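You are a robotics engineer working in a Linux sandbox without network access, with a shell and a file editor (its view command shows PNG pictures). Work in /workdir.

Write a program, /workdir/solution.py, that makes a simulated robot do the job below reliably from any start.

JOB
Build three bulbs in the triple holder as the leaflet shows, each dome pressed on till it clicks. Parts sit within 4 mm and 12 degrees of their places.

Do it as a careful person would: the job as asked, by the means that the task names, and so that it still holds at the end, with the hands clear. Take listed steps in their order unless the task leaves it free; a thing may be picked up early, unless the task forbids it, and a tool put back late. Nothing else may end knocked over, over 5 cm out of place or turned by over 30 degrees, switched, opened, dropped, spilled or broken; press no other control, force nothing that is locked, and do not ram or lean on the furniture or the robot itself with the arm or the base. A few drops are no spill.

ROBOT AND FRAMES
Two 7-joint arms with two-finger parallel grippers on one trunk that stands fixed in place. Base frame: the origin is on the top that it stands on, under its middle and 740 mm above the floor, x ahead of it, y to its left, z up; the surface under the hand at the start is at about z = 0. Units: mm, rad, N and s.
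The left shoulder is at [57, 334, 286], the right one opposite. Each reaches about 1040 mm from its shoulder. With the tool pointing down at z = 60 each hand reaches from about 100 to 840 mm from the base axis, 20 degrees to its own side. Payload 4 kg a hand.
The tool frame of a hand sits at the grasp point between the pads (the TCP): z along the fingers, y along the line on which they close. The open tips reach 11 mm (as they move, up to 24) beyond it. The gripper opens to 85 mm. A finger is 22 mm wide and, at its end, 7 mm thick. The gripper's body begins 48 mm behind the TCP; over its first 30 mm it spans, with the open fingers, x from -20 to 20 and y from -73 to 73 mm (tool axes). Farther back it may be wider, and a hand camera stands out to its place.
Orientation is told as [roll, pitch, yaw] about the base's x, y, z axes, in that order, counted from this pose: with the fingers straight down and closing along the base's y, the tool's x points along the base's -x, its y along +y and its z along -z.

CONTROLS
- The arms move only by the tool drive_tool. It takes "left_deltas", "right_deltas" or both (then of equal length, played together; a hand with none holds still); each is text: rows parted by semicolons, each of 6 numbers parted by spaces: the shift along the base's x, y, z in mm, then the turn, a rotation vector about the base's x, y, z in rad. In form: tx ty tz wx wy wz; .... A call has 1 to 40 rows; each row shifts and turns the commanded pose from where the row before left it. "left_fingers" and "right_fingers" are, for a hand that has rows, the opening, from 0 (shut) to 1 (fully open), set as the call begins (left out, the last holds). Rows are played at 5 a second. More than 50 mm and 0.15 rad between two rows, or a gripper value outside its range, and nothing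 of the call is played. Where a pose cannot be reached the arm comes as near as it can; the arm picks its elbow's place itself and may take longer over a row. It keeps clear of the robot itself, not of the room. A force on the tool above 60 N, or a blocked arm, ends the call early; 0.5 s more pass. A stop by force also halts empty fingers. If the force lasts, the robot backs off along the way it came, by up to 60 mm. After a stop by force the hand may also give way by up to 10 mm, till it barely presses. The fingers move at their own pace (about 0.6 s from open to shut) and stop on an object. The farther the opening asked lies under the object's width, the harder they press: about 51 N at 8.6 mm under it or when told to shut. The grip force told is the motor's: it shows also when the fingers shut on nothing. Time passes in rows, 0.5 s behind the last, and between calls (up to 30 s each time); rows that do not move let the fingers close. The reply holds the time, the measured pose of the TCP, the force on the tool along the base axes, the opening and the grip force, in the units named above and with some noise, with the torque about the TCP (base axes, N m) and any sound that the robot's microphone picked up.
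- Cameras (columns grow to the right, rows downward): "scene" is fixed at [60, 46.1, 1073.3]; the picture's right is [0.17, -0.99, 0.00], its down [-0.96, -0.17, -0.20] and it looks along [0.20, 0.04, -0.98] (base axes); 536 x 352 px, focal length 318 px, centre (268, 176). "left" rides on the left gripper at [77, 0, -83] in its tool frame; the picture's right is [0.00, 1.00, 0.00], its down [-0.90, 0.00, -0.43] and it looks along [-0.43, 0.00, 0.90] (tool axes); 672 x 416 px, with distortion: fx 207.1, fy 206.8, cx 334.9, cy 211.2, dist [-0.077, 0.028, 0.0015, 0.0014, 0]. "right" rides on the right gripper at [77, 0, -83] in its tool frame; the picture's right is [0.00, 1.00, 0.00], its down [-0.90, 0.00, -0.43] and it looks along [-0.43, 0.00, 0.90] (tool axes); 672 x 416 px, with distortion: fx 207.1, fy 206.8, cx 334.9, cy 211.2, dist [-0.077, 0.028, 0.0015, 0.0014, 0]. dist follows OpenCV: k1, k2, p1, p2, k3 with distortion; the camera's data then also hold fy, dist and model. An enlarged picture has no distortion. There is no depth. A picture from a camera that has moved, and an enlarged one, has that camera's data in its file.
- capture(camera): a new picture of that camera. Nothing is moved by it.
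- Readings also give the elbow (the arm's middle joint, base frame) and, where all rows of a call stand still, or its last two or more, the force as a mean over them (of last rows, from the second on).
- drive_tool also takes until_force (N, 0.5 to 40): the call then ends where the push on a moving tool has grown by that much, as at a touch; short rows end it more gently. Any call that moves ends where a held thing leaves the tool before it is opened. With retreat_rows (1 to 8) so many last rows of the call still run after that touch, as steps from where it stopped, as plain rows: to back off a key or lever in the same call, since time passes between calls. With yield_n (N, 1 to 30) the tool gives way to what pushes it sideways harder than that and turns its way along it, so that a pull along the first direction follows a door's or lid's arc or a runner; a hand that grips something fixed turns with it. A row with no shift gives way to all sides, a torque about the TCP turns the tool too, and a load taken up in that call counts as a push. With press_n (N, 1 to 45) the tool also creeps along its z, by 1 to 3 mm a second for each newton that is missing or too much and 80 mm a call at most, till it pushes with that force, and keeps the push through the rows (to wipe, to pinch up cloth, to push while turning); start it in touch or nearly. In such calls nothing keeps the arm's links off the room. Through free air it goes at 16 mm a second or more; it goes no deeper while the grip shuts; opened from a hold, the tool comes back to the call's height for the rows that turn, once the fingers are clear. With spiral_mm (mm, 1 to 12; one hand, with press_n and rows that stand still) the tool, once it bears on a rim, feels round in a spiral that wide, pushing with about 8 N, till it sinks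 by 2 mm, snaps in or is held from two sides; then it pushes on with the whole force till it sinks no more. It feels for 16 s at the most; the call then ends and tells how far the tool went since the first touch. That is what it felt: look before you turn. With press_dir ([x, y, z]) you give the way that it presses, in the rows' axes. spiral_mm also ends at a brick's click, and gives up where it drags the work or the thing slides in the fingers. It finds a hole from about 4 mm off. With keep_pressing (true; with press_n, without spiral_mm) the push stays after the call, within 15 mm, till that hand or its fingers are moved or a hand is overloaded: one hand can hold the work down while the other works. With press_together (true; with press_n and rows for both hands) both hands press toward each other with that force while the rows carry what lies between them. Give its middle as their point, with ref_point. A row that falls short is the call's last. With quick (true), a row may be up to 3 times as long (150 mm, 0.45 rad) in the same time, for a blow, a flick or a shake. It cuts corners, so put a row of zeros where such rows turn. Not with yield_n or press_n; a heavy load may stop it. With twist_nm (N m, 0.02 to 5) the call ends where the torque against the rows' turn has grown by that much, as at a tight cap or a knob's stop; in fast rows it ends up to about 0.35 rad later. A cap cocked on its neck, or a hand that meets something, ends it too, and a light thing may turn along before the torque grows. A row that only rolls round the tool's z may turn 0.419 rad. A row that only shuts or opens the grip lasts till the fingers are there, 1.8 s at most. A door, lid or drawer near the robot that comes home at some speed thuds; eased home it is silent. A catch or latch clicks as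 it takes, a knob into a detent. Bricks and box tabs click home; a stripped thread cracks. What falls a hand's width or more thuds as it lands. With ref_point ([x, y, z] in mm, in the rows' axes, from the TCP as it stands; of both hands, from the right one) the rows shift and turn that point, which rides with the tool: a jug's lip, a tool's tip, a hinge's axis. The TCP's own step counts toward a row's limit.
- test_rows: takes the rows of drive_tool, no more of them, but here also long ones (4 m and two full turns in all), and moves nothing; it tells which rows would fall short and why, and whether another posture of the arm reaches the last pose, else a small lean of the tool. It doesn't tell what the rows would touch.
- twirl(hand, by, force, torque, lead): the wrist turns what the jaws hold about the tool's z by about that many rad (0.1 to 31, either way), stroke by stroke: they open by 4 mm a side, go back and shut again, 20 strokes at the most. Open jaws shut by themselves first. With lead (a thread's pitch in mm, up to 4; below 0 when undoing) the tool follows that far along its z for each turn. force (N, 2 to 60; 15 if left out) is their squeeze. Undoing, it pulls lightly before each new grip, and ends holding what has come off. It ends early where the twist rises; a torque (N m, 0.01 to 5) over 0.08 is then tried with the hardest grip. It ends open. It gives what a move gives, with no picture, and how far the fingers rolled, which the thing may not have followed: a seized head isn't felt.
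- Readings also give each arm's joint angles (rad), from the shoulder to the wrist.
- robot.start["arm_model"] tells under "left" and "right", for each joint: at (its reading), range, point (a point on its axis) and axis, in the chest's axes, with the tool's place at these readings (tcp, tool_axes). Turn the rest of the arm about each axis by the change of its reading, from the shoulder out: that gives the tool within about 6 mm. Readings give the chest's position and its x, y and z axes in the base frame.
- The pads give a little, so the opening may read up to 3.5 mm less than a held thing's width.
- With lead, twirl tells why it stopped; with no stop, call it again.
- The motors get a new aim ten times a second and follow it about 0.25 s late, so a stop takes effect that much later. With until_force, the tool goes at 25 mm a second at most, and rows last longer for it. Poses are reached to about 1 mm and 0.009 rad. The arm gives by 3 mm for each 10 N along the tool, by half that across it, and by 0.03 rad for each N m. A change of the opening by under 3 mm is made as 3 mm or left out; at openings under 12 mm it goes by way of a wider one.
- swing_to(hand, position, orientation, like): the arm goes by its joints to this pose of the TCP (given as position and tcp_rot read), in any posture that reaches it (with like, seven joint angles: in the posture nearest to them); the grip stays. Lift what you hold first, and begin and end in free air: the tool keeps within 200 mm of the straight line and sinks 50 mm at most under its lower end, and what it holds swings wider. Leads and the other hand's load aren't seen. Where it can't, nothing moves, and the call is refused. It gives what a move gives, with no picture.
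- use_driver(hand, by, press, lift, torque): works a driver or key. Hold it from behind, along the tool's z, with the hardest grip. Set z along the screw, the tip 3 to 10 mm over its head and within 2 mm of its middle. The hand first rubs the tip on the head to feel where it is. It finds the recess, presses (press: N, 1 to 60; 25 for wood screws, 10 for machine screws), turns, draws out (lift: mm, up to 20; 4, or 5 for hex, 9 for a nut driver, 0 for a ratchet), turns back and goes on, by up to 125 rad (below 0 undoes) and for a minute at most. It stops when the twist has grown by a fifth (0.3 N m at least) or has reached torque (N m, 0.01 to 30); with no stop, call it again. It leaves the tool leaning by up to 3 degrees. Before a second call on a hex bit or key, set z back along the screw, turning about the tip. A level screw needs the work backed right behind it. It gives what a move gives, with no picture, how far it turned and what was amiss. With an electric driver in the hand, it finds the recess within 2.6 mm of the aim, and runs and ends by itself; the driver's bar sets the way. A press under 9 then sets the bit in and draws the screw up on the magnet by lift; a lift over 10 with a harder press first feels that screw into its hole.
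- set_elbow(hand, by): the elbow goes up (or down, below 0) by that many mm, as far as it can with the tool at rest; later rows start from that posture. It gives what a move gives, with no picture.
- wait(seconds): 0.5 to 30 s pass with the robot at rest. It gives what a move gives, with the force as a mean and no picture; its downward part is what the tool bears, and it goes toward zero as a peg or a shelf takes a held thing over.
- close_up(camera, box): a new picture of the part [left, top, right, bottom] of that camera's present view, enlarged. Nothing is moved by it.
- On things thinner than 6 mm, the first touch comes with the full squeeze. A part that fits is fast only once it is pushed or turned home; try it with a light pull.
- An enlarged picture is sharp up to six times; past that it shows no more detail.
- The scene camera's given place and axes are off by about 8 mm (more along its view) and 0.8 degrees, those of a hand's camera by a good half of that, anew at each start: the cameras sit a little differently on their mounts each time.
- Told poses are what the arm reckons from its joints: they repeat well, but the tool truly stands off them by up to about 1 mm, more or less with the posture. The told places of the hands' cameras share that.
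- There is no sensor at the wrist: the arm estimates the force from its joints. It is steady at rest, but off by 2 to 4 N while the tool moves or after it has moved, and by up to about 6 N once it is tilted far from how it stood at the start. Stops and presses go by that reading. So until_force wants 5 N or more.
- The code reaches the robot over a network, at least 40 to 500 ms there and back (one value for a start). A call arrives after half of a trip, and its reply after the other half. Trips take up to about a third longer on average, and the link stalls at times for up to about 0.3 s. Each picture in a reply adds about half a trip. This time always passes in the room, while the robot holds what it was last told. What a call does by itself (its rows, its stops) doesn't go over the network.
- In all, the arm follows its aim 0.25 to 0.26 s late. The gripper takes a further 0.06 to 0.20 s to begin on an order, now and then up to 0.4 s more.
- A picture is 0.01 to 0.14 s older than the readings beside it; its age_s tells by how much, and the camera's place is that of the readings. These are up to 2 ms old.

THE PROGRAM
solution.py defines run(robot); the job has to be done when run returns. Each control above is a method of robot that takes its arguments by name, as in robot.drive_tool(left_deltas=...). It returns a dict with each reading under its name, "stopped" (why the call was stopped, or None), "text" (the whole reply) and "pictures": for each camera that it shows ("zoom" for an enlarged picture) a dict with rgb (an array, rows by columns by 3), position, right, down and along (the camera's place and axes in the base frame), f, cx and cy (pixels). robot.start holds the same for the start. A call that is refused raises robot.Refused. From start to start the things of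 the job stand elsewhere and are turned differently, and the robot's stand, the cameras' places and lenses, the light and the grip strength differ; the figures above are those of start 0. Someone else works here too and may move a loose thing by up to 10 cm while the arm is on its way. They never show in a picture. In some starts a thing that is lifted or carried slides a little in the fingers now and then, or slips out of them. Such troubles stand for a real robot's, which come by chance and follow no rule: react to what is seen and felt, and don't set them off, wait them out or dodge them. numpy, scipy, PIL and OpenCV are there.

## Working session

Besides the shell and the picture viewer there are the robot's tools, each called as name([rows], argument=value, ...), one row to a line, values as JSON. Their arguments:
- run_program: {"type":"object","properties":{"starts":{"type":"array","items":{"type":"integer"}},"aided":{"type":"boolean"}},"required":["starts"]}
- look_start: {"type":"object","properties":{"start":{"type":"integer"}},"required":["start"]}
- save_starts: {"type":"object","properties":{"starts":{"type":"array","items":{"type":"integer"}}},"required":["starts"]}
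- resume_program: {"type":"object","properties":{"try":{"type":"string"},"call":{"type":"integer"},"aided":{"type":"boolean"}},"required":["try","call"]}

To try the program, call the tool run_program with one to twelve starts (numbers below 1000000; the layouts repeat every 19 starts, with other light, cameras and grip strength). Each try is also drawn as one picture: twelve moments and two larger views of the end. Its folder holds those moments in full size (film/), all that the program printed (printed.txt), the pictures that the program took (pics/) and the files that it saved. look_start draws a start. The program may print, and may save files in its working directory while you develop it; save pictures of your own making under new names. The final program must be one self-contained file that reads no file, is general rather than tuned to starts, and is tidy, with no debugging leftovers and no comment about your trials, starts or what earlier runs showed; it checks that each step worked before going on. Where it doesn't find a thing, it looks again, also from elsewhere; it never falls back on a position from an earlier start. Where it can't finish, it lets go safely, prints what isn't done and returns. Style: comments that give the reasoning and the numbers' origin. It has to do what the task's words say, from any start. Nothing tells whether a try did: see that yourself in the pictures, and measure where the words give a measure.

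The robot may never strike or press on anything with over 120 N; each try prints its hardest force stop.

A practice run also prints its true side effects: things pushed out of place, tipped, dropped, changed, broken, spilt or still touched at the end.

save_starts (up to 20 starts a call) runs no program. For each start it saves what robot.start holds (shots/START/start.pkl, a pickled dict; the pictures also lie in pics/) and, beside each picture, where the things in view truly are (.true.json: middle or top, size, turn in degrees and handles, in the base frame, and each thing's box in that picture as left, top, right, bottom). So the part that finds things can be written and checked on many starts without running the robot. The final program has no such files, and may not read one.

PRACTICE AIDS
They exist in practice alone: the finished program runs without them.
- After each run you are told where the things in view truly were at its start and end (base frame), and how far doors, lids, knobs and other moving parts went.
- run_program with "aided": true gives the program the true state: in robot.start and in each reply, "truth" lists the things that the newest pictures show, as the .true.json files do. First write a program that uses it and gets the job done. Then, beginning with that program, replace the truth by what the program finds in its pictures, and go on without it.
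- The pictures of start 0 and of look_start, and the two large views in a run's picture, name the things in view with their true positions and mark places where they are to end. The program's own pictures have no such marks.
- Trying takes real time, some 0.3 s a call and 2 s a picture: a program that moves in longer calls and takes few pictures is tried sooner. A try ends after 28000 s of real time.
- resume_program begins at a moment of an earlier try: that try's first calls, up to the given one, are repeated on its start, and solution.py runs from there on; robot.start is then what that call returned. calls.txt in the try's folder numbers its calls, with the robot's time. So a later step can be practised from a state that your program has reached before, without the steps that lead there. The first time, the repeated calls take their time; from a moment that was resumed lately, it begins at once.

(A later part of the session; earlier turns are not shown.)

```bash
cd /workdir; cat src/a_geom.py src/b_view.py
```

```text
"""Build three LED bulbs in the triple holder, in the leaflet's order.

The hand cameras map the bench and are calibrated on the holder. Then the three housings,
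the three drivers, the three diode plates and the three domes go in, one by one: look at the
part, take it, measure it in the hand together with its seat, lower it till it touches, let
go and look at the result. Each dome is pressed on its crown till the click is heard.

Units are mm, rad and N. A pose is a 4 x 4 matrix in the base frame unless stated otherwise.
"""
import itertools
from collections import namedtuple
from dataclasses import dataclass
from functools import cached_property

import cv2
import numpy as np
from scipy.ndimage import gaussian_filter1d, map_coordinates
from scipy.spatial.transform import Rotation

DEG = np.pi / 180


class Trouble(Exception):
    """A step did not go as planned; the job looks again and tries anew."""


# ---------------------------------------------------------------------------------------------
# Geometry
# ---------------------------------------------------------------------------------------------

def shift(x=0.0, y=0.0, z=0.0):
    pose = np.eye(4)
    pose[:3, 3] = x, y, z
    return pose


def turn(x=0.0, y=0.0, z=0.0):
    """The pose that turns by a rotation vector."""
    pose = np.eye(4)
    pose[:3, :3] = cv2.Rodrigues(np.array([x, y, z], float))[0]
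    return pose


def turn_between(start, end):
    """The rotation vector, in base axes, that takes one pose's axes to the other's."""
    return Rotation.from_matrix(end[:3, :3] @ start[:3, :3].T).as_rotvec()


def apply(pose, points):
    return np.asarray(points, float) @ pose[:3, :3].T + pose[:3, 3]


def wrap(angle, period=2 * np.pi):
    return (angle + period / 2) % period - period / 2


def bearing(vector):
    return np.arctan2(vector[1], vector[0])


def apart(a, b):
    """The distance between two points as seen from above."""
    return np.hypot(a[0] - b[0], a[1] - b[1])


def ring(radius, z, count=32):
    angles = np.arange(count) * 2 * np.pi / count
    return np.c_[radius * np.cos(angles), radius * np.sin(angles), np.full(count, float(z))]


def lathe(*profile):
    """The points of a round body, from (radius, z) pairs."""
    return np.vstack([ring(radius, z) for radius, z in profile])


def frame(x0, x1, y0, y1, z):
    """The corners of a level rectangle and the middles of its sides."""
    x, y = (x0 + x1) / 2, (y0 + y1) / 2
    return np.c_[[x0, x, x1, x1, x1, x, x0, x0], [y0, y0, y0, y, y1, y1, y1, y], np.full(8, z)]


def block(half_x, half_y, *heights):
    return np.vstack([frame(-half_x, half_x, -half_y, half_y, float(z)) for z in heights])


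def loft(first, last, count):
    """Loops of points, evenly spaced from one loop to another."""
    return np.vstack([first + (last - first) * t for t in np.linspace(0, 1, count)])


# ---------------------------------------------------------------------------------------------
# The hand
# ---------------------------------------------------------------------------------------------

FULL_GAP = 85.0
CAMERA = np.array([77.0, 0.0, -83.0])   # in the tool frame
DOWN = np.diag([1.0, -1.0, -1.0, 1.0])  # fingers down, camera toward the base's x


def tool_pose(point, heading, lean=0.0):
    """The tool at a point, its camera toward `heading`, its body leaning from the camera."""
    return shift(*point) @ turn(z=heading) @ turn(y=-lean) @ DOWN


def tip_reach(gap):
    """How far the fingertips stand beyond the TCP: they swing on links of 57 mm."""
    return np.sqrt(57.15 ** 2 - (gap / 2 - 5.35) ** 2) - 32.4


def finger_pieces(gap):
    """The fingers and the palm as convex pieces, in the tool frame."""
    tip, pad = tip_reach(gap), gap / 2
    # A finger is 22 x 7 at its end, 14 thick from 7 behind it, and 38 long; its links then
    # spread out to the knuckles.
    end, back, root = (frame(-11, 11, pad, pad + thick, tip - behind)
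                       for thick, behind in ((7, 0), (14, 7), (15, 38)))
    finger = np.vstack([end, loft(back, root, 4)])
    links = loft(frame(-14, 14, pad, pad + 26, tip - 40), frame(-20, 20, 10, 76, -75), 4)
    links = np.vstack([links, frame(-20, 20, 10, 76, -105)])
    palm = loft(frame(-25, 25, -35, 35, -48), frame(-38, 38, -38, 38, -110), 4)
    return [finger, links, finger * [1, -1, 1], links * [1, -1, 1], palm]


def hand_points(gap):
    """Points all over the hand, its camera and the wrist, in the tool frame."""
    wrist = loft(ring(47, -115, 12), ring(47, -355, 12), 9)
    camera = loft(frame(55, 104, -24, 24, -62), frame(40, 104, -24, 24, -125), 4)
    housing = loft(frame(30, 80, -48, 48, -150), frame(30, 80, -48, 48, -195), 2)
    return np.vstack(finger_pieces(gap) + [wrist, camera, housing])


# ---------------------------------------------------------------------------------------------
# Pictures
# ---------------------------------------------------------------------------------------------

TABLE_HUE = np.array([0.36, -0.11])  # log(G/R) and log(R/B) of the green top in neutral light


def hues(rgb):
    """log(G/R) and log(R/B): unlike brightness they stay put in the hand's shadow."""
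    logs = np.log(rgb + 5)
    return np.stack([logs[..., 1] - logs[..., 0], logs[..., 0] - logs[..., 2]], -1)


def colour_cast(picture):
    """A camera's colour cast, from how it shows the green top."""
    rgb = cv2.GaussianBlur(picture["rgb"].astype(np.float32), (0, 0), 1)
    hue = hues(rgb)
    green = (hue[..., 0] > 0.22) & (rgb[..., 1] > 50)
    return np.median(hue[green], 0) - TABLE_HUE if green.sum() > 2000 else np.zeros(2)


def ramp(value, low, high):
    return np.clip((value - low) / (high - low), 0, 1)


def sample(field, uv):
    return map_coordinates(field, [uv[..., 1], uv[..., 0]], order=1, mode="nearest")


class View:
    """A picture of a hand camera, with its colours sorted and the robot masked out."""

    def __init__(self, picture, arm):
        self.picture, self.arm, self.tool = picture, arm, arm.pose
        self.rgb = picture["rgb"].astype(np.float32)
        smooth = cv2.GaussianBlur(self.rgb, (0, 0), 0.7)
        hue = hues(smooth) - arm.cast
        green, warm = hue[..., 0], hue[..., 1]
        self.light = smooth.mean(-1)
        # Each ramp lies midway between two materials, as (green, warm): white (0, 0.05),
        # top (0.36, -0.11), wood (-0.25, 0.6), yellow (-0.15, 1.4), red (-1.0, 1.2).
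        self.green = ramp(green, 0.10, 0.26) * ramp(self.light, 12, 24)
        self.wood = ramp(warm, 0.25, 0.45) * ramp(-green, 0.05, 0.15)
        self.white = (ramp(green, 0.28, 0.08) * ramp(warm, 0.5, 0.2) * ramp(-green, 0.25, 0.1)
                      * ramp(self.light, 25, 55))
        # Wood in deep shadow is as warm as yellow is, so the darker a pixel, the more it must show.
        self.yellow = ramp(green + warm - 9 / (self.light + 1), 0.3, 0.65) * ramp(green, 0.3, 0.15)
        self.red = ramp(-green, 0.2, 0.6)
        # Bright for wood, dark for the top and the sockets, and linear, so edges stay in place.
        self.ruddy = (self.rgb[..., 0] - 0.6 * self.rgb[..., 1]) / 40
        self.robot = self.cover([apply(self.tool, piece) for piece in finger_pieces(arm.gap)]
                                + arm.link.robot_pieces(arm), grow=2)

    @cached_property
    def cheeks(self):
        """The yellow, filled in over the grey core that parts a driver's two cheeks."""
        middle = self.hit(np.array(self.light.shape[::-1]) / 2, 30)
        width = max(int(9 * self.scale(middle)) | 1, 3)
        joined = cv2.morphologyEx((self.yellow > 0.3).astype(np.uint8), cv2.MORPH_CLOSE, np.ones((width, width)))
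        filled = np.zeros(joined.shape, np.float32)
        for contour in cv2.findContours(joined, cv2.RETR_EXTERNAL, cv2.CHAIN_APPROX_SIMPLE)[0]:
            left, top, across, down = cv2.boundingRect(contour)
            if max(across, down) < 4 * width:
                peak = self.yellow[top:top + down, left:left + across].max()
                cv2.fillConvexPoly(filled, cv2.convexHull(contour), float(peak))
        return filled

    def camera(self, fix=None):
        """The camera's place and axes; `fix` is its shift and turn on the mount."""
        fix = self.arm.fix if fix is None else fix
        axes = np.array([self.picture[name] for name in ("right", "down", "along")])
        return self.picture["position"] + fix[:3] @ axes, turn(*fix[3:6])[:3, :3] @ axes

    def depth(self, points):
        place, axes = self.camera()
        return (np.asarray(points, float) - place) @ axes[2]

    def scale(self, point):
        """Pixels to the millimetre at a point."""
        return self.picture["f"] / max(self.depth(point), 20)

    def pixels(self, points, fix=None):
        picture = self.picture
        place, axes = self.camera(fix)
        local = (np.asarray(points, float) - place) @ axes.T
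        # Points beside or behind the lens are kept far outside the picture, on their side.
        depth = np.maximum(local[..., 2], np.hypot(local[..., 0], local[..., 1]) / 3 + 1e-6)
        x, y = local[..., 0] / depth, local[..., 1] / depth
        if "dist" in picture:
            k1, k2, p1, p2, _ = picture["dist"]
            r2 = x * x + y * y
            gain = 1 + k1 * r2 + k2 * r2 * r2
            x, y = (x * gain + 2 * p1 * x * y + p2 * (r2 + 2 * x * x),
                    y * gain + 2 * p2 * x * y + p1 * (r2 + 2 * y * y))
        # The centre is counted from the picture's corner, array indices from a pixel's middle.
        return np.stack([picture["f"] * x + picture["cx"] - 0.5,
                         picture.get("fy", picture["f"]) * y + picture["cy"] - 0.5], -1)

    def hit(self, uv, z):
        """Where the ray through a pixel meets the level z."""
        picture = self.picture
        lens = np.array([[picture["f"], 0, picture["cx"] - 0.5],
                         [0, picture.get("fy", picture["f"]), picture["cy"] - 0.5], [0, 0, 1]])
        flat = cv2.undistortPoints(np.array([[uv]], float), lens,
                                   np.asarray(picture.get("dist", np.zeros(5)), float))[0, 0]
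        place, axes = self.camera()
        ray = np.r_[flat, 1] @ axes
        return place + ray * (z - place[2]) / min(ray[2], -1e-3)

    def steepness(self, points):
        """The cosine of the angle between the sight line to a point and the vertical."""
        sight = self.camera()[0] - np.asarray(points, float)
        return sight[..., 2] / np.linalg.norm(sight, axis=-1)

    def cover(self, pieces, grow=0):
        """The mask of the pixels that these convex pieces take up."""
        mask = np.zeros(self.light.shape, np.uint8)
        for piece in pieces:
            front = piece[self.depth(piece) > 5]
            if len(front) > 2:
                cv2.fillConvexPoly(mask, cv2.convexHull(self.pixels(front).round().astype(np.int32)), 1)
        return cv2.dilate(mask, np.ones((2 * grow + 1,) * 2, np.uint8)) > 0

    def shows(self, uv, hidden=None):
        """Which of these pixels lie in the picture and are not masked."""
        height, width = self.light.shape
        u, v = uv[..., 0].round().astype(int), uv[..., 1].round().astype(int)
        within = (u > 1) & (u < width - 2) & (v > 1) & (v < height - 2)
        hidden = self.robot if hidden is None else hidden
        return within & ~hidden[v.clip(0, height - 1), u.clip(0, width - 1)]
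```

```bash
cd /workdir; cat src/c_fit.py src/c_parts.py
```

```text
# ---------------------------------------------------------------------------------------------
# Fitting outlines to pictures
# ---------------------------------------------------------------------------------------------

# The outline of a convex set of points. Crossing it outward, the view's `field` falls (sign 1)
# or rises (-1); without a field any step in colour will do. It does not show behind the pieces
# in `behind`, nor outside the piece `within`.
Edge = namedtuple("Edge", "points field sign behind within", defaults=(None, 1, (), None))


def hull_of(uv):
    """Indices of the convex hull, in the order that puts its outside on the right."""
    return cv2.convexHull(uv.astype(np.float32), returnPoints=False)[:, 0]


def depth_inside(piece_uv, uv):
    """How many pixels each of `uv` lies inside the hull of `piece_uv`."""
    corners = piece_uv[hull_of(piece_uv)]
    sides = np.roll(corners, -1, 0) - corners
    inward = np.c_[-sides[:, 1], sides[:, 0]] / np.maximum(np.hypot(*sides.T), 1e-9)[:, None]
    return (uv @ inward.T - (corners * inward).sum(1)).min(1)


def trace(edge, project, count=64):
    """Points evenly spread over the part of an outline that the thing itself does not hide,
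    with their outward normals in the picture."""
    uv = project(edge.points)
    loop = hull_of(uv)
    loop = np.r_[loop, loop[0]]
    sides = np.diff(uv[loop], axis=0)
    lengths = np.maximum(np.hypot(*sides.T), 1e-9)
    ends = np.cumsum(lengths)
    along = (np.arange(count) + 0.5) / count * ends[-1]
    side = np.searchsorted(ends, along)
    rest = ((ends[side] - along) / lengths[side])[:, None]
    points = edge.points[loop[side]] * rest + edge.points[loop[side + 1]] * (1 - rest)
    normals = np.c_[sides[side, 1], -sides[side, 0]] / lengths[side, None]
    keep = np.ones(count, bool)
    for piece in edge.behind:
        keep &= depth_inside(project(piece), project(points)) < -1.5
    if edge.within is not None:
        keep &= depth_inside(project(edge.within), project(points)) > 2
    return points[keep], normals[keep]


def find_steps(view, edge, uv, normals, reach):
    """Search along the normals for the edge: how far out it lies, and whether it was found."""
    offsets = np.arange(-reach - 2, reach + 2.1, 0.5)
    places = uv[:, None] + offsets[:, None] * normals[:, None]

    def slope(field, blur):
        return 2 * gaussian_filter1d(sample(field, places), 2 * blur, axis=1, order=1, mode="nearest")

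    # The step in colour tells just where an edge is; the field tells whether it is the right one.
    strength = np.sqrt(sum(slope(view.rgb[..., channel], 0.8) ** 2 for channel in range(3)))
    if edge.field:
        strength *= ramp(-edge.sign * slope(getattr(view, edge.field), 1.5), 0.02, 0.15)
    best = strength[:, 4:-4].argmax(1) + 4
    before, peak, after = (strength[np.arange(len(uv)), best + step] for step in (-1, 0, 1))
    between = 0.25 * (before - after) / np.minimum(before - 2 * peak + after, -1e-6)
    return offsets[best] + between.clip(-0.5, 0.5), (peak > 2.5) & (peak >= before) & (peak >= after)


def fit(views, edges, place, start, spread, reaches, hidden=None):
    """Fit parameters so that the edges lie on those in the pictures.

    `place(x)` gives the thing's pose and the camera's fix (None to leave it); `spread` tells how
    far each parameter may be from its start. The search narrows through `reaches` (mm).
    Returns the parameters and the share of the outline in view that was found.
    """
    start, spread = np.array(start, float), np.array(spread, float)
    x, share = start.copy(), 0.0

    def projector(view, x):
        pose, fix = place(x)
        return lambda points: view.pixels(apply(pose, points), fix)

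    for reach in reaches:
        marks, in_view = [], 0
        for view in views:
            project = projector(view, x)
            for edge in edges:
                points, normals = trace(edge, project)
                shown = view.shows(project(points), hidden(view) if hidden else None)
                if shown.sum() < 3:
                    continue
                points, normals, uv = points[shown], normals[shown], project(points[shown])
                scale = view.scale(apply(place(x)[0], points.mean(0)))
                offsets, found = find_steps(view, edge, uv, normals, max(reach * scale, 1.5))
                marks.append((view, points[found], normals[found],
                              (uv + offsets[:, None] * normals)[found], scale))
                in_view += len(points)
        if sum(len(mark[1]) for mark in marks) < 8:
            return x, 0.0

        def misses(x):
            """In pixels."""
            return np.concatenate([((projector(view, x)(points) - found) * normals).sum(1)
                                   for view, points, normals, found, _ in marks])

        scales = np.concatenate([np.full(len(mark[1]), mark[4]) for mark in marks])
        # An edge is good to 0.4 pixels and the shapes to 0.15 mm; neighbouring marks share
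        # their error, so four count as one.
        noise = np.hypot(0.4, 0.15 * scales)
        tolerance = np.maximum(2 * noise, reach * scales / 2)
        for _ in range(4):
            miss = misses(x)
            slopes = np.stack([(misses(x + step) - miss) / 1e-4 for step in np.eye(len(x)) * 1e-4], 1)
            weights = 1 / (1 + (miss / tolerance) ** 2) ** 2 / (4 * noise ** 2)
            x = x - np.linalg.solve((slopes.T * weights) @ slopes + np.diag(spread ** -2),
                                    (slopes.T * weights) @ miss + (x - start) / spread ** 2)
        share = (np.abs(misses(x)) < 3 * noise).sum() / in_view
    return x, share


def contrast(view, edge, pose, shifts, hidden):
    """For each shift in the picture, how well an outline parts its field from the rest."""
    def project(points):
        return view.pixels(apply(pose, points))

    points, normals = trace(edge, project, 40)
    uv = project(points) + shifts[:, None]
    step = normals * max(1.2, 1.1 * view.scale(pose[:3, 3]))
    field, shown = getattr(view, edge.field), view.shows(uv, hidden)
    # An outline that is mostly hidden proves little.
    return (((sample(field, uv - step) - sample(field, uv + step)) * shown).sum(1)
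            / np.maximum(shown.sum(1), 28))


# ---------------------------------------------------------------------------------------------
# The parts
# ---------------------------------------------------------------------------------------------

# Shapes as measured on the parts, each from the middle of its foot when upright. A housing's
# pins and its pocket's long side lie along its x, and so does a driver's long side.
HOUSING_CAP = lathe((11, 0), (11, 18))
HOUSING_RIM = lathe((27.15, 58.8), (27.15, 64), (23.2, 70.3))
HOUSING_SHELL = np.vstack([ring(11.5, 18), HOUSING_RIM])
HOUSING_BODY = np.vstack([lathe((11, 0), (19, 38)), HOUSING_SHELL])
BORE = ring(18.5, 66)
POCKET = [Edge(block(8.75, 5.77, 39.5), within=BORE), Edge(block(12.3, 9.6, 44.6), within=BORE)]
DRIVER_BLOCK = block(7, 5, 26.6, 37.7)
DRIVER_FOOT = block(5.8, 4.8, 1.3, 7)
PLATE_DISC = lathe((21, 0), (21, 2))
PLATE_POST = lathe((6, 2), (6, 16))
DOME_SHELL = lathe((27, 0), *((27 * np.cos(a), 10 + 22 * np.sin(a)) for a in np.arange(0, 90, 12) * DEG))


@dataclass(eq=False)
class Kind:
    name: str
    body: np.ndarray
    edge: Edge       # the outline by which it is found
    belly: float     # the height of that outline's middle
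    rests: tuple     # the turns in which it can lie on the top, upright first
    marks: list      # the outlines that show while it is held
    pinch: float     # the height at which the pads take it
    bite: float      # how far the fingertips go on below that
    width: float     # between the pads
    keyed: bool      # whether its turn matters in the holder
    seat: float      # the height of its foot when it is let go in the holder
    top: float       # the height of the bulb with this part in


HOUSING = Kind("housing", HOUSING_BODY, Edge(HOUSING_SHELL, "white"), belly=58,
               rests=(turn(), turn(y=74 * DEG), turn(y=np.pi)),
               marks=[Edge(HOUSING_RIM), Edge(BORE, within=ring(22, 70.3)),
                      Edge(HOUSING_CAP, behind=[HOUSING_SHELL])],
               pinch=61, bite=13.5, width=54, keyed=True, seat=24, top=94.5)
# A driver is held by its very end: fingers that go deep into a housing wedge in it. It is let
# go with its foot 6 mm inside the pocket.
DRIVER = Kind("driver", block(8, 5, 0, 13, 26, 38), Edge(DRIVER_BLOCK, "cheeks"), belly=32,
              rests=(turn(), turn(x=np.pi / 2), turn(y=np.pi / 2)),
              marks=[Edge(DRIVER_BLOCK, "cheeks"), Edge(DRIVER_FOOT, "red", behind=[DRIVER_BLOCK])],
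              pinch=33, bite=3.75, width=10, keyed=True, seat=57, top=94.5)
PLATE = Kind("diode plate", np.vstack([PLATE_DISC, PLATE_POST]),
             Edge(PLATE_DISC, "white", behind=[lathe((5, 3), (5, 15))]), belly=1,
             rests=(turn(), turn(y=137 * DEG), turn(y=np.pi)),
             marks=[Edge(PLATE_DISC, behind=[PLATE_POST]), Edge(PLATE_POST)],
             pinch=14, bite=9.75, width=12, keyed=False, seat=90, top=106)
DOME = Kind("dome", DOME_SHELL, Edge(DOME_SHELL, "white"), belly=11,
            rests=(turn(), turn(y=np.pi)), marks=[Edge(DOME_SHELL)],
            pinch=10, bite=7, width=54, keyed=False, seat=90, top=125)
KINDS = (HOUSING, DRIVER, PLATE, DOME)


class Part:
    """A loose part, where it was last seen."""

    def __init__(self, kind, pose, score=1.0):
        self.kind, self.pose = kind, pose
        self.score = score      # how well it matched the picture
        self.trust = 0.0        # the same, weighed by how good the view was
        self.oriented = kind is not HOUSING  # a housing's turn shows only from above
        self.failures = 0

    @property
    def middle(self):
        return apply(self.pose, [0, 0, self.kind.belly])

    @property
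    def points(self):
        return apply(self.pose, self.kind.body)

    @property
    def upright(self):
        return self.pose[2, 2] > 0.97

    def solid(self):
        top = self.points[:, 2].max()
        if abs(self.pose[2, 2]) > 0.97:
            radius = np.hypot(self.kind.body[:, 0], self.kind.body[:, 1]).max()
            return Solid(*self.pose[:2, 3], 0, 0, 0, radius, top)
        (x, y), (length, width), angle = cv2.minAreaRect(self.points[:, :2].astype(np.float32))
        return Solid(x, y, angle * DEG, length / 2, width / 2, 0, top)

    def gone_from(self, view):
        """Whether a picture shows the bare top where the part should be, or shows its place so
        well that it would be found there anew."""
        steepness = view.steepness(self.middle)
        if steepness > 0.95 and view.scale(self.middle) > 2 and view.shows(view.pixels(self.points)).all():
            return True
        uv = view.pixels(self.middle + np.vstack([ring(2, 0, 4), ring(6, 0, 6)]))
        return steepness > 0.5 and view.shows(uv).all() and sample(view.green, uv).min() > 0.7

    def headings(self):
        """The hand's headings in which the pads meet the part squarely."""
        if abs(self.pose[2, 2]) < 0.97:
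            return bearing(self.pose[:2, 2]) + np.array([0, np.pi])
        return bearing(self.pose[:2, 0]) + np.arange(0, 360, 180 if self.kind is DRIVER else 15) * DEG

    def width(self):
        """A driver that lies flat has to be taken by its 16 mm side."""
        return 16.0 if self.kind is DRIVER and abs(self.pose[2, 1]) > 0.7 else self.kind.width

    def grasp(self, heading, lean):
        """The tool's pose for taking the part."""
        kind = self.kind
        point = apply(self.pose, [0, 0, kind.pinch])
        floor = self.points[:, 2].min() + (4 if kind is PLATE and self.upright else 1.5)
        # The more a finger leans, the nearer to its lower corner it has to take a low thing.
        corner = 11 * np.clip(lean / (45 * DEG), -1, 1)
        point[2] = max(point[2] - kind.bite, floor + (11 - abs(corner)) * abs(np.sin(lean)))
        return tool_pose(point, heading, lean) @ shift(x=corner, z=-tip_reach(self.width()))


def refine(view, kind, pose, hidden, reaches=(4, 2, 1)):
    """The pose of a part on the top, fitted in place and yaw, and the share of its outline found."""
    middle = shift(*apply(pose, [0, 0, kind.belly]))

    def place(x):
        return shift(x[0], x[1]) @ middle @ turn(z=x[2]) @ np.linalg.inv(middle) @ pose, None

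    round_about = kind is not DRIVER and abs(pose[2, 2]) > 0.99
    x, share = fit([view], [kind.edge], place, [0, 0, 0], [6, 6, 1e-6 if round_about else 0.3],
                   reaches, lambda _: hidden)
    return place(x)[0], share


def turn_to_pocket(view, pose):
    """An upright housing's pose, turned as its pocket shows, or None where that is not clear."""
    offsets = np.linspace(-1.5, 1.5, 13) * view.scale(pose[:3, 3] + [0, 0, 42])
    shade = np.log(view.light + 5)

    def strength(yaw):
        def project(points):
            return view.pixels(apply(pose @ turn(z=yaw), points))

        total = 0.0
        for edge in POCKET:
            points, normals = trace(edge, project, 48)
            across = sample(shade, project(points)[:, None] + offsets[:, None] * normals[:, None])
            # A sharp step counts, a shadow's slow one does not: hence the second difference.
            bends = np.abs(across[:, 4:] - 2 * across[:, 2:-2] + across[:, :-4])
            total += np.minimum(bends[:, 2:-2].max(1), 0.15).sum()
        return total

    yaws = np.arange(0, 180, 3) * DEG
    strengths = np.array([strength(yaw) for yaw in yaws])
    best = yaws[strengths.argmax()]
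    if strengths.max() < 1.15 * strengths[np.abs(wrap(yaws - best, np.pi)) > 30 * DEG].max():
        return None
    x, _ = fit([view], POCKET, lambda x: (shift(x[0], x[1]) @ pose @ turn(z=x[2]), None),
               [0, 0, best], [0.5, 0.5, 0.05], (0.8, 0.6))
    return pose @ turn(z=x[2])


def measure_held(view, held):
    """A held part's pose in the tool frame, and the share of its outline found. Between the
    pads it can only slide, and tilt about the line on which they close."""
    pinch = shift(*apply(held.pose, [0, 0, held.kind.pinch]))

    def moved(x):
        return shift(*x[:3]) @ pinch @ turn(y=x[3]) @ np.linalg.inv(pinch) @ held.pose

    def attempt(start, spread, reaches):
        return fit([view], held.kind.marks, lambda x: (view.tool @ moved(x), None), start, spread, reaches)

    # One picture tells depth and tilt badly: they stay as they were taken while that fits.
    x, share = attempt([0, 0, 0, 0], [1, 1, 0.1, 0.002], (2, 1, 0.6))
    if share < 0.75 or abs(x[0]) > 1.5:
        x, share = max((attempt([across, 0, along, tilt], [2, 1, 2, 0.05], (3, 2, 1, 0.6))
                        for across, along, tilt in itertools.product((0, -4, 4), (0, 4), (0, -0.2, 0.2))),
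                       key=lambda result: result[1] - 0.01 * np.abs(result[0] * [1, 1, 1, 20]).sum())
    return moved(x), share


def inner_match(view, kind, pose):
    """From 0 to 1, how well what lies inside an outline suits that part lying that way."""
    def look(field, points):
        return sample(field, view.pixels(apply(pose, points)))

    if kind is DRIVER:
        # The red foot shows unless the yellow block is in front of it.
        foot = view.pixels(apply(pose, DRIVER_FOOT * [0.6, 0.6, 1]))
        open_ = depth_inside(view.pixels(apply(pose, DRIVER_BLOCK)), foot) < -1
        return 0.5 + 0.5 * ramp(sample(view.red, foot[open_]).mean(), 0.05, 0.4) if open_.mean() > 0.6 else 0.85
    bright = np.percentile(look(view.light, kind.edge.points * [0.8, 0.8, 1]), 80)
    if kind is PLATE:
        leds = ramp(np.percentile(look(view.yellow + view.wood, ring(15.5, 2, 48)), 80), 0.02, 0.2)
        if pose[2, 2] < 0:
            return 0.85 * (1 - leds) * ramp(look(view.light, ring(8, 0)).min() / bright, 0.4, 0.7)
        return max(leds, ramp(look(view.light, lathe((5, 10), (5, 15))).min() / bright, 0.75, 0.5))
    if kind is DOME:
        plain = ramp(np.percentile(look(view.light, lathe((4, 16), (12, 16))), 10) / bright, 0.45, 0.7)
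        return plain * (1.0 if pose[2, 2] > 0 else 0.85)
    if pose[2, 2] < 0:
        return 0.85 * ramp(np.percentile(look(view.white * view.light, ring(8, 0)), 30) / bright, 0.8, 0.5)
    if pose[2, 2] < 0.9:
        return 0.9
    return ramp(np.percentile(look(view.light, lathe((6, 68), (14, 68))), 20) / bright, 0.85, 0.65)


def identify(view, room, seed, kinds, hidden):
    """The part, of these kinds and however it lies, that best explains the picture at a pixel."""
    steps = np.arange(-3, 4)
    grid = np.stack(np.meshgrid(steps, steps), -1).reshape(-1, 2)
    # From afar a driver is a speck, and of the other parts only a lying housing looks different.
    coarse = view.scale(view.hit(seed, 20)) < 1.2
    if coarse and kinds == (DRIVER,):
        return Part(DRIVER, shift(*view.hit(seed, DRIVER.belly) - [0, 0, DRIVER.belly]), 0.6)
    best = None
    for kind in kinds:
        for rest in kind.rests[:2 if kind is HOUSING else 1] if coarse else kind.rests:
            round_about = kind is not DRIVER and abs(rest[2, 2]) > 0.99
            belly = apply(rest, [0, 0, kind.belly])
            height = belly[2] - apply(rest, kind.body)[:, 2].min()
            height += room.ground(view.hit(seed, height + HOLDER[2]))

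            def posed(uv, yaw):
                return shift(*view.hit(uv, height)) @ turn(z=yaw) @ shift(*-belly) @ rest

            shifts = grid * view.scale(view.hit(seed, height)) * (0.8 if kind is DRIVER else 2.0)
            guesses = []
            for yaw in [0.0] if round_about else np.arange(0, 360, 20) * DEG:
                scores = contrast(view, kind.edge, posed(seed, yaw), shifts, hidden)
                pose = posed(seed + shifts[scores.argmax()], yaw)
                guesses.append((scores.max() * (inner_match(view, kind, pose) if kind is DRIVER else 1), pose))
            score, pose = max(guesses, key=lambda guess: guess[0])
            if score < (0.12 if best is None else 0.4 * best.score):
                continue
            pose, _ = refine(view, kind, pose, hidden, (3, 1.5))
            score = contrast(view, kind.edge, pose, np.zeros((1, 2)), hidden)[0] * inner_match(view, kind, pose)
            if best is None or score > best.score:
                best = Part(kind, pose, score)
    return best


def seeds(view, room, hidden):
    """Pixels that may be the middle of a part, with the kinds that it could be."""
    white = ((view.white > 0.5) & ~hidden).astype(np.uint8)
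    # A post, a bore and the diodes are holes in the white.
    contours, _ = cv2.findContours(white, cv2.RETR_EXTERNAL, cv2.CHAIN_APPROX_SIMPLE)
    cv2.drawContours(white, contours, -1, 1, -1)
    radius = cv2.distanceTransform(white, cv2.DIST_L2, 5)
    taken = np.zeros_like(white)
    for _ in range(40):
        v, u = np.unravel_index(radius.argmax(), radius.shape)
        size = float(radius[v, u])
        if size < 2.5:
            break
        cv2.circle(radius, (int(u), int(v)), int(1.4 * size) + 1, 0, -1)
        if 8 < size / view.scale(view.hit((u, v), 20)) < 45:
            cv2.circle(taken, (int(u), int(v)), int(1.3 * size) + 1, 1, -1)
            yield np.array([u, v], float), (HOUSING, PLATE, DOME)
    # A faint yellow will do on the green, but not on wood; yellow within white is a plate's diodes.
    wooden = view.cover([solid_points(board) for board in room.boards], grow=3)
    yellow = (view.cheeks > np.where(wooden, 0.85, 0.25)) & ~hidden & (taken & white == 0)
    _, _, stats, middles = cv2.connectedComponentsWithStats(yellow.astype(np.uint8))
    for area, middle in zip(stats[1:, cv2.CC_STAT_AREA], middles[1:]):
        if area > 3 and 30 < area / view.scale(view.hit(middle, 30)) ** 2 < 900:
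            yield middle, (DRIVER,)


def scan(view, room):
    """All the loose parts that a picture shows."""
    hidden = view.robot | view.cover(room.fixture_pieces(), grow=2)
    found = []
    for seed, kinds in seeds(view, room, hidden):
        place = view.hit(seed, 20)
        if view.steepness(place) < 0.55 or room.inset(place) < 0:
            continue
        part = identify(view, room, seed, kinds, hidden)
        if part is None or part.score < 0.3 or room.inset(part.middle) < 20:
            continue
        # A part that is half hidden is easily taken for another.
        if view.shows(view.pixels(apply(part.pose, part.kind.edge.points)), hidden).mean() > 0.7:
            part.trust = part.score * view.steepness(part.middle) ** 2 * np.sqrt(view.scale(part.middle))
            found.append(part)
    return found
```

```bash
cd /workdir; cat src/d_room.py; 
```

```text
# ---------------------------------------------------------------------------------------------
# The room
# ---------------------------------------------------------------------------------------------

# An upright obstacle: a rectangle of half sizes (a, b) with a rounded margin, from bottom to
# top. Its half size b shrinks by `taper` for each mm of height.
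Solid = namedtuple("Solid", "x y yaw a b margin top bottom taper", defaults=(0.0, 0.0))

SHOULDERS = {"left": np.array([60.0, 330.0, 285.6]), "right": np.array([60.0, -330.0, 285.6])}
BASES = [Solid(x, y, 0, 0, 0, 50, 340) for x, y, _ in SHOULDERS.values()]
# The scene camera's mast: its foot, the bracket on it, and the pole that leans back from there.
MAST = [Solid(0, 0, 0, 0, 0, 48, 200), Solid(-20, 0, 0, 70, 22, 4, 220, 60),
        Solid(-100, 0, 0, 50, 0, 30, 900, 100)]
# The leaflet is folded like a roof; the boards are given as half length, half width, height.
LEAFLET = (210.0, 96.5, 265.0)
HOLDER = (134.65, 39.7, 18.0)
SPARE_BOARDS = ((120.0, 35.0, 22.0), (95.0, 28.0, 18.0))
PITCH = 90.0  # between the holder's sockets


def solid_points(solid):
    """Points whose hull holds a solid."""
    loops = [block(solid.a, solid.b - solid.taper * z, z)[::2, None] + ring(solid.margin, 0, 12)
             for z in np.linspace(solid.bottom, solid.top, 5)]
    return apply(shift(solid.x, solid.y) @ turn(z=solid.yaw), np.vstack(loops).reshape(-1, 3))


def holder_edges():
    """The outlines of the holder's top and of its three sockets, in its own frame."""
    board = block(*HOLDER)
    flanges, collars = ([lathe(*profile) + [x, 0, 0] for x in (-PITCH, 0, PITCH)]
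                        for profile in (((23.9, 18), (23.9, 22)), ((17.6, 22), (17.6, 44))))
    sockets = [[Edge(flange, "ruddy", -1, [collar], board), Edge(collar, "ruddy", -1, [flange], board)]
               for flange, collar in zip(flanges, collars)]
    return Edge(board, "ruddy", 1, flanges + collars), sockets


def distance_to(solids, points):
    """The least distance from any of the points to any of the solids; below zero inside."""
    least = np.inf
    for solid in solids:
        near = points[points[:, 2] < solid.top + 40]
        if not len(near):
            continue
        x, y, z = near[:, 0] - solid.x, near[:, 1] - solid.y, near[:, 2]
        cos, sin = np.cos(solid.yaw), np.sin(solid.yaw)
        u = np.abs(x * cos + y * sin) - solid.a
        v = np.abs(y * cos - x * sin) - solid.b + solid.taper * np.minimum(z, solid.top)
        level = np.hypot(u.clip(0), v.clip(0)) + np.minimum(np.maximum(u, v), 0) - solid.margin
        upright = np.maximum(z - solid.top, solid.bottom - z if solid.bottom else -np.inf)
        distance = np.hypot(level.clip(0), upright.clip(0)) + np.minimum(np.maximum(level, upright), 0)
        least = min(least, distance.min())
    return least


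class Room:
    """What is known of the bench: its green top, the walls, the leaflet, boards and parts."""

    CELL = 4.0
    GRID = np.stack(np.meshgrid(np.arange(-300, 1100, CELL), np.arange(-1100, 900, CELL),
                                indexing="ij"), -1)
    # The bench stands in a corner: wherever its top ends ahead or to the right, a wall may rise.
    WALLWARD = np.array([[np.cos(a), np.sin(a)] for a in np.arange(-110, 56, 2.5) * DEG])

    def __init__(self):
        self.green = np.zeros(self.GRID.shape[:2], bool)
        self.outline = None      # of the top, a convex polygon
        self.leaflet = None
        self.boards = []
        self.parts = []          # the loose parts
        self.built = [0.0] * 3   # the height of what stands in each socket
        self.holder = None

    def level(self, z):
        return np.dstack([self.GRID, np.full(self.GRID.shape[:2], z)])

    def add_floor(self, view):
        """Note where a picture shows the bare top."""
        points = self.level(0.0)
        uv = view.pixels(points)
        green = view.shows(uv) & (sample(view.green, uv) > 0.7) & (view.steepness(points) > 0.35)
        self.green |= cv2.morphologyEx(green.astype(np.uint8), cv2.MORPH_OPEN, np.ones((3, 3))) > 0
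        # Green patches elsewhere in the room are small beside the top.
        _, labels, stats, _ = cv2.connectedComponentsWithStats(self.green.astype(np.uint8))
        large = 1 + np.flatnonzero(stats[1:, cv2.CC_STAT_AREA] * self.CELL ** 2 > 150 ** 2)
        if len(large):
            self.outline = cv2.convexHull(self.GRID[np.isin(labels, large)].astype(np.float32))

    def inset(self, point):
        """How far a point lies inside the edge of the top."""
        return cv2.pointPolygonTest(self.outline, (float(point[0]), float(point[1])), True)

    def is_bare(self, point, radius):
        near = np.hypot(*(self.GRID - point[:2]).T).T < radius
        return self.green[near].all()

    def best_rectangle(self, field, pattern, reach):
        """The place, yaw and score at which `pattern(u, v)` matches a map best."""
        steps = np.arange(-round(reach / self.CELL), round(reach / self.CELL) + 1) * self.CELL
        x, y = np.meshgrid(steps, steps, indexing="ij")

        def match(yaw):
            weights = pattern(x * np.cos(yaw) + y * np.sin(yaw), y * np.cos(yaw) - x * np.sin(yaw))
            score = cv2.filter2D(field.astype(np.float32), -1, weights.astype(np.float32),
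                                 borderType=cv2.BORDER_CONSTANT)
            cell = np.unravel_index(score.argmax(), score.shape)
            return float(score[cell]), *self.GRID[cell], yaw

        rough = max(match(yaw) for yaw in np.arange(-180, 180, 4) * DEG)
        return max(match(rough[3] + step) for step in np.arange(-3, 3.1, 1) * DEG)

    def find_leaflet(self):
        """The leaflet stands where the top was never seen, with the top showing before it."""
        on_top = cv2.fillConvexPoly(np.zeros(self.green.shape, np.uint8), np.round(
            (self.outline[:, 0] - self.GRID[0, 0]) / self.CELL)[:, ::-1].astype(np.int32), 1)
        width, depth, height = LEAFLET

        def pattern(u, v):
            front = v + depth
            under = (abs(u) < width) & (front > 0) & (front < 50)
            behind = (abs(u) < width - 40) & (front > 50) & (v < depth)
            before = (abs(u) < width + 30) & (front > -30) & (front < 50) & ~under
            return (under / under.sum() + behind / behind.sum() - before / before.sum()) / 3

        score, x, y, yaw = self.best_rectangle(on_top * (1 - 2.0 * self.green), pattern, 270)
        if score > 0.7:
            self.leaflet = Solid(x, y, yaw, width, depth, 5, height + 5, 0, depth / (height + 5))
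        return self.leaflet is not None

    def find_boards(self, views):
        """Find the holder and the two spare boards on a map of where the pictures show wood."""
        points = self.level(HOLDER[2] + 1)
        wood, weight = np.zeros(self.green.shape), np.full(self.green.shape, 1e-3)
        for view in views:
            uv = view.pixels(points)
            hidden = view.robot | view.cover([solid_points(self.leaflet)], grow=2) | (view.white > 0.7)
            share = view.shows(uv, hidden) * view.steepness(points).clip(0) ** 6
            wood += share * sample(view.wood * ramp(view.ruddy, 0.7, 1.4), uv)
            weight += share
        wood /= weight
        self.boards = []
        for size in (HOLDER,) + SPARE_BOARDS:
            def pattern(u, v):
                board = (abs(u) < size[0]) & (abs(v) < size[1])
                around = (abs(u) < size[0] + 16) & (abs(v) < size[1] + 16) & ~board
                if size is not HOLDER:
                    return board / board.sum() - around / around.sum()
                sockets = board & (np.hypot(wrap(u, PITCH), v) < 22)
                board &= ~sockets
                return board / board.sum() - around / around.sum() - 0.7 * sockets / sockets.sum()

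            score, x, y, yaw = self.best_rectangle(wood, pattern, 165)
            if score > 0.35:
                self.boards.append(Solid(x, y, yaw, size[0], size[1], 2, size[2]))
                local = apply(turn(z=-yaw), points - [x, y, 0])
                wood[(abs(local[..., 0]) < size[0] + 10) & (abs(local[..., 1]) < size[1] + 10)] = 0
                if size is HOLDER:
                    self.holder = shift(x, y) @ turn(z=yaw)
            elif size is HOLDER:
                return False
        return True

    def ground(self, point):
        """The height of what a thing at this place rests on."""
        probe = np.array([[point[0], point[1], 0.0]])
        return max([board.top for board in self.boards if distance_to([board], probe) < -4], default=0.0)

    def socket_solids(self):
        places = [apply(self.holder, [(index - 1) * PITCH, 0, 0]) for index in range(3)]
        # An empty socket is 44 high on a flange of radius 24; a bulb has a radius of 27.
        return [Solid(x, y, 0, 0, 0, 28 if top else 24, top or 44.0)
                for (x, y, _), top in zip(places, self.built)]

    def fixture_pieces(self):
        """Convex pieces over what could be taken for a loose part and is none."""
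        return [solid_points(solid) for solid in [self.leaflet] + self.socket_solids()]

    def note_parts(self, views):
        """Bring the list of loose parts up to date with these pictures."""
        found = [part for view in views for part in scan(view, self)]
        kept = [part for part in self.parts if not any(part.gone_from(view) for view in views)]
        for part in kept:
            part.trust *= 0.9
        self.parts = []
        for part in sorted(found + kept, key=lambda part: -part.trust):
            # Two sightings this near are of one part: the better one counts.
            twins = [other for other in self.parts if apart(part.middle, other.middle)
                     < (20 if DRIVER in (part.kind, other.kind) else 36)]
            if twins:
                twins[0].failures = max(twins[0].failures, part.failures)
            else:
                self.parts.append(part)

    def parts_of(self, kind):
        """The loose parts of a kind, the surest first."""
        return [part for part in self.parts if part.kind is kind]

    def solids(self, without=None):
        """All obstacles but one: `without` is a part or a socket's number."""
        fixed = BASES + MAST + self.boards
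        if self.leaflet is None:
            # Till the leaflet is found, it could stand anywhere.
            return fixed + [Solid(0, 0, 0, 2000, 2000, 0, LEAFLET[2] + 20)]
        sockets = self.socket_solids() if self.holder is not None else []
        return (fixed + [self.leaflet] + [solid for index, solid in enumerate(sockets) if index != without]
                + [part.solid() for part in self.parts if part is not without])

    def clearance(self, points, without=None, others=()):
        """How near these points come to anything in the room."""
        # The walls are known to about 20 mm, from pictures that show their foot at a slant.
        walls = (self.outline[:, 0] @ self.WALLWARD.T).max(0) - 20
        # Things stand on the top and fingers come close to it, so it counts as a little lower.
        return min((walls - points[:, :2] @ self.WALLWARD.T).min(), points[:, 2].min() + 4,
                   distance_to(self.solids(without) + list(others), points))
```

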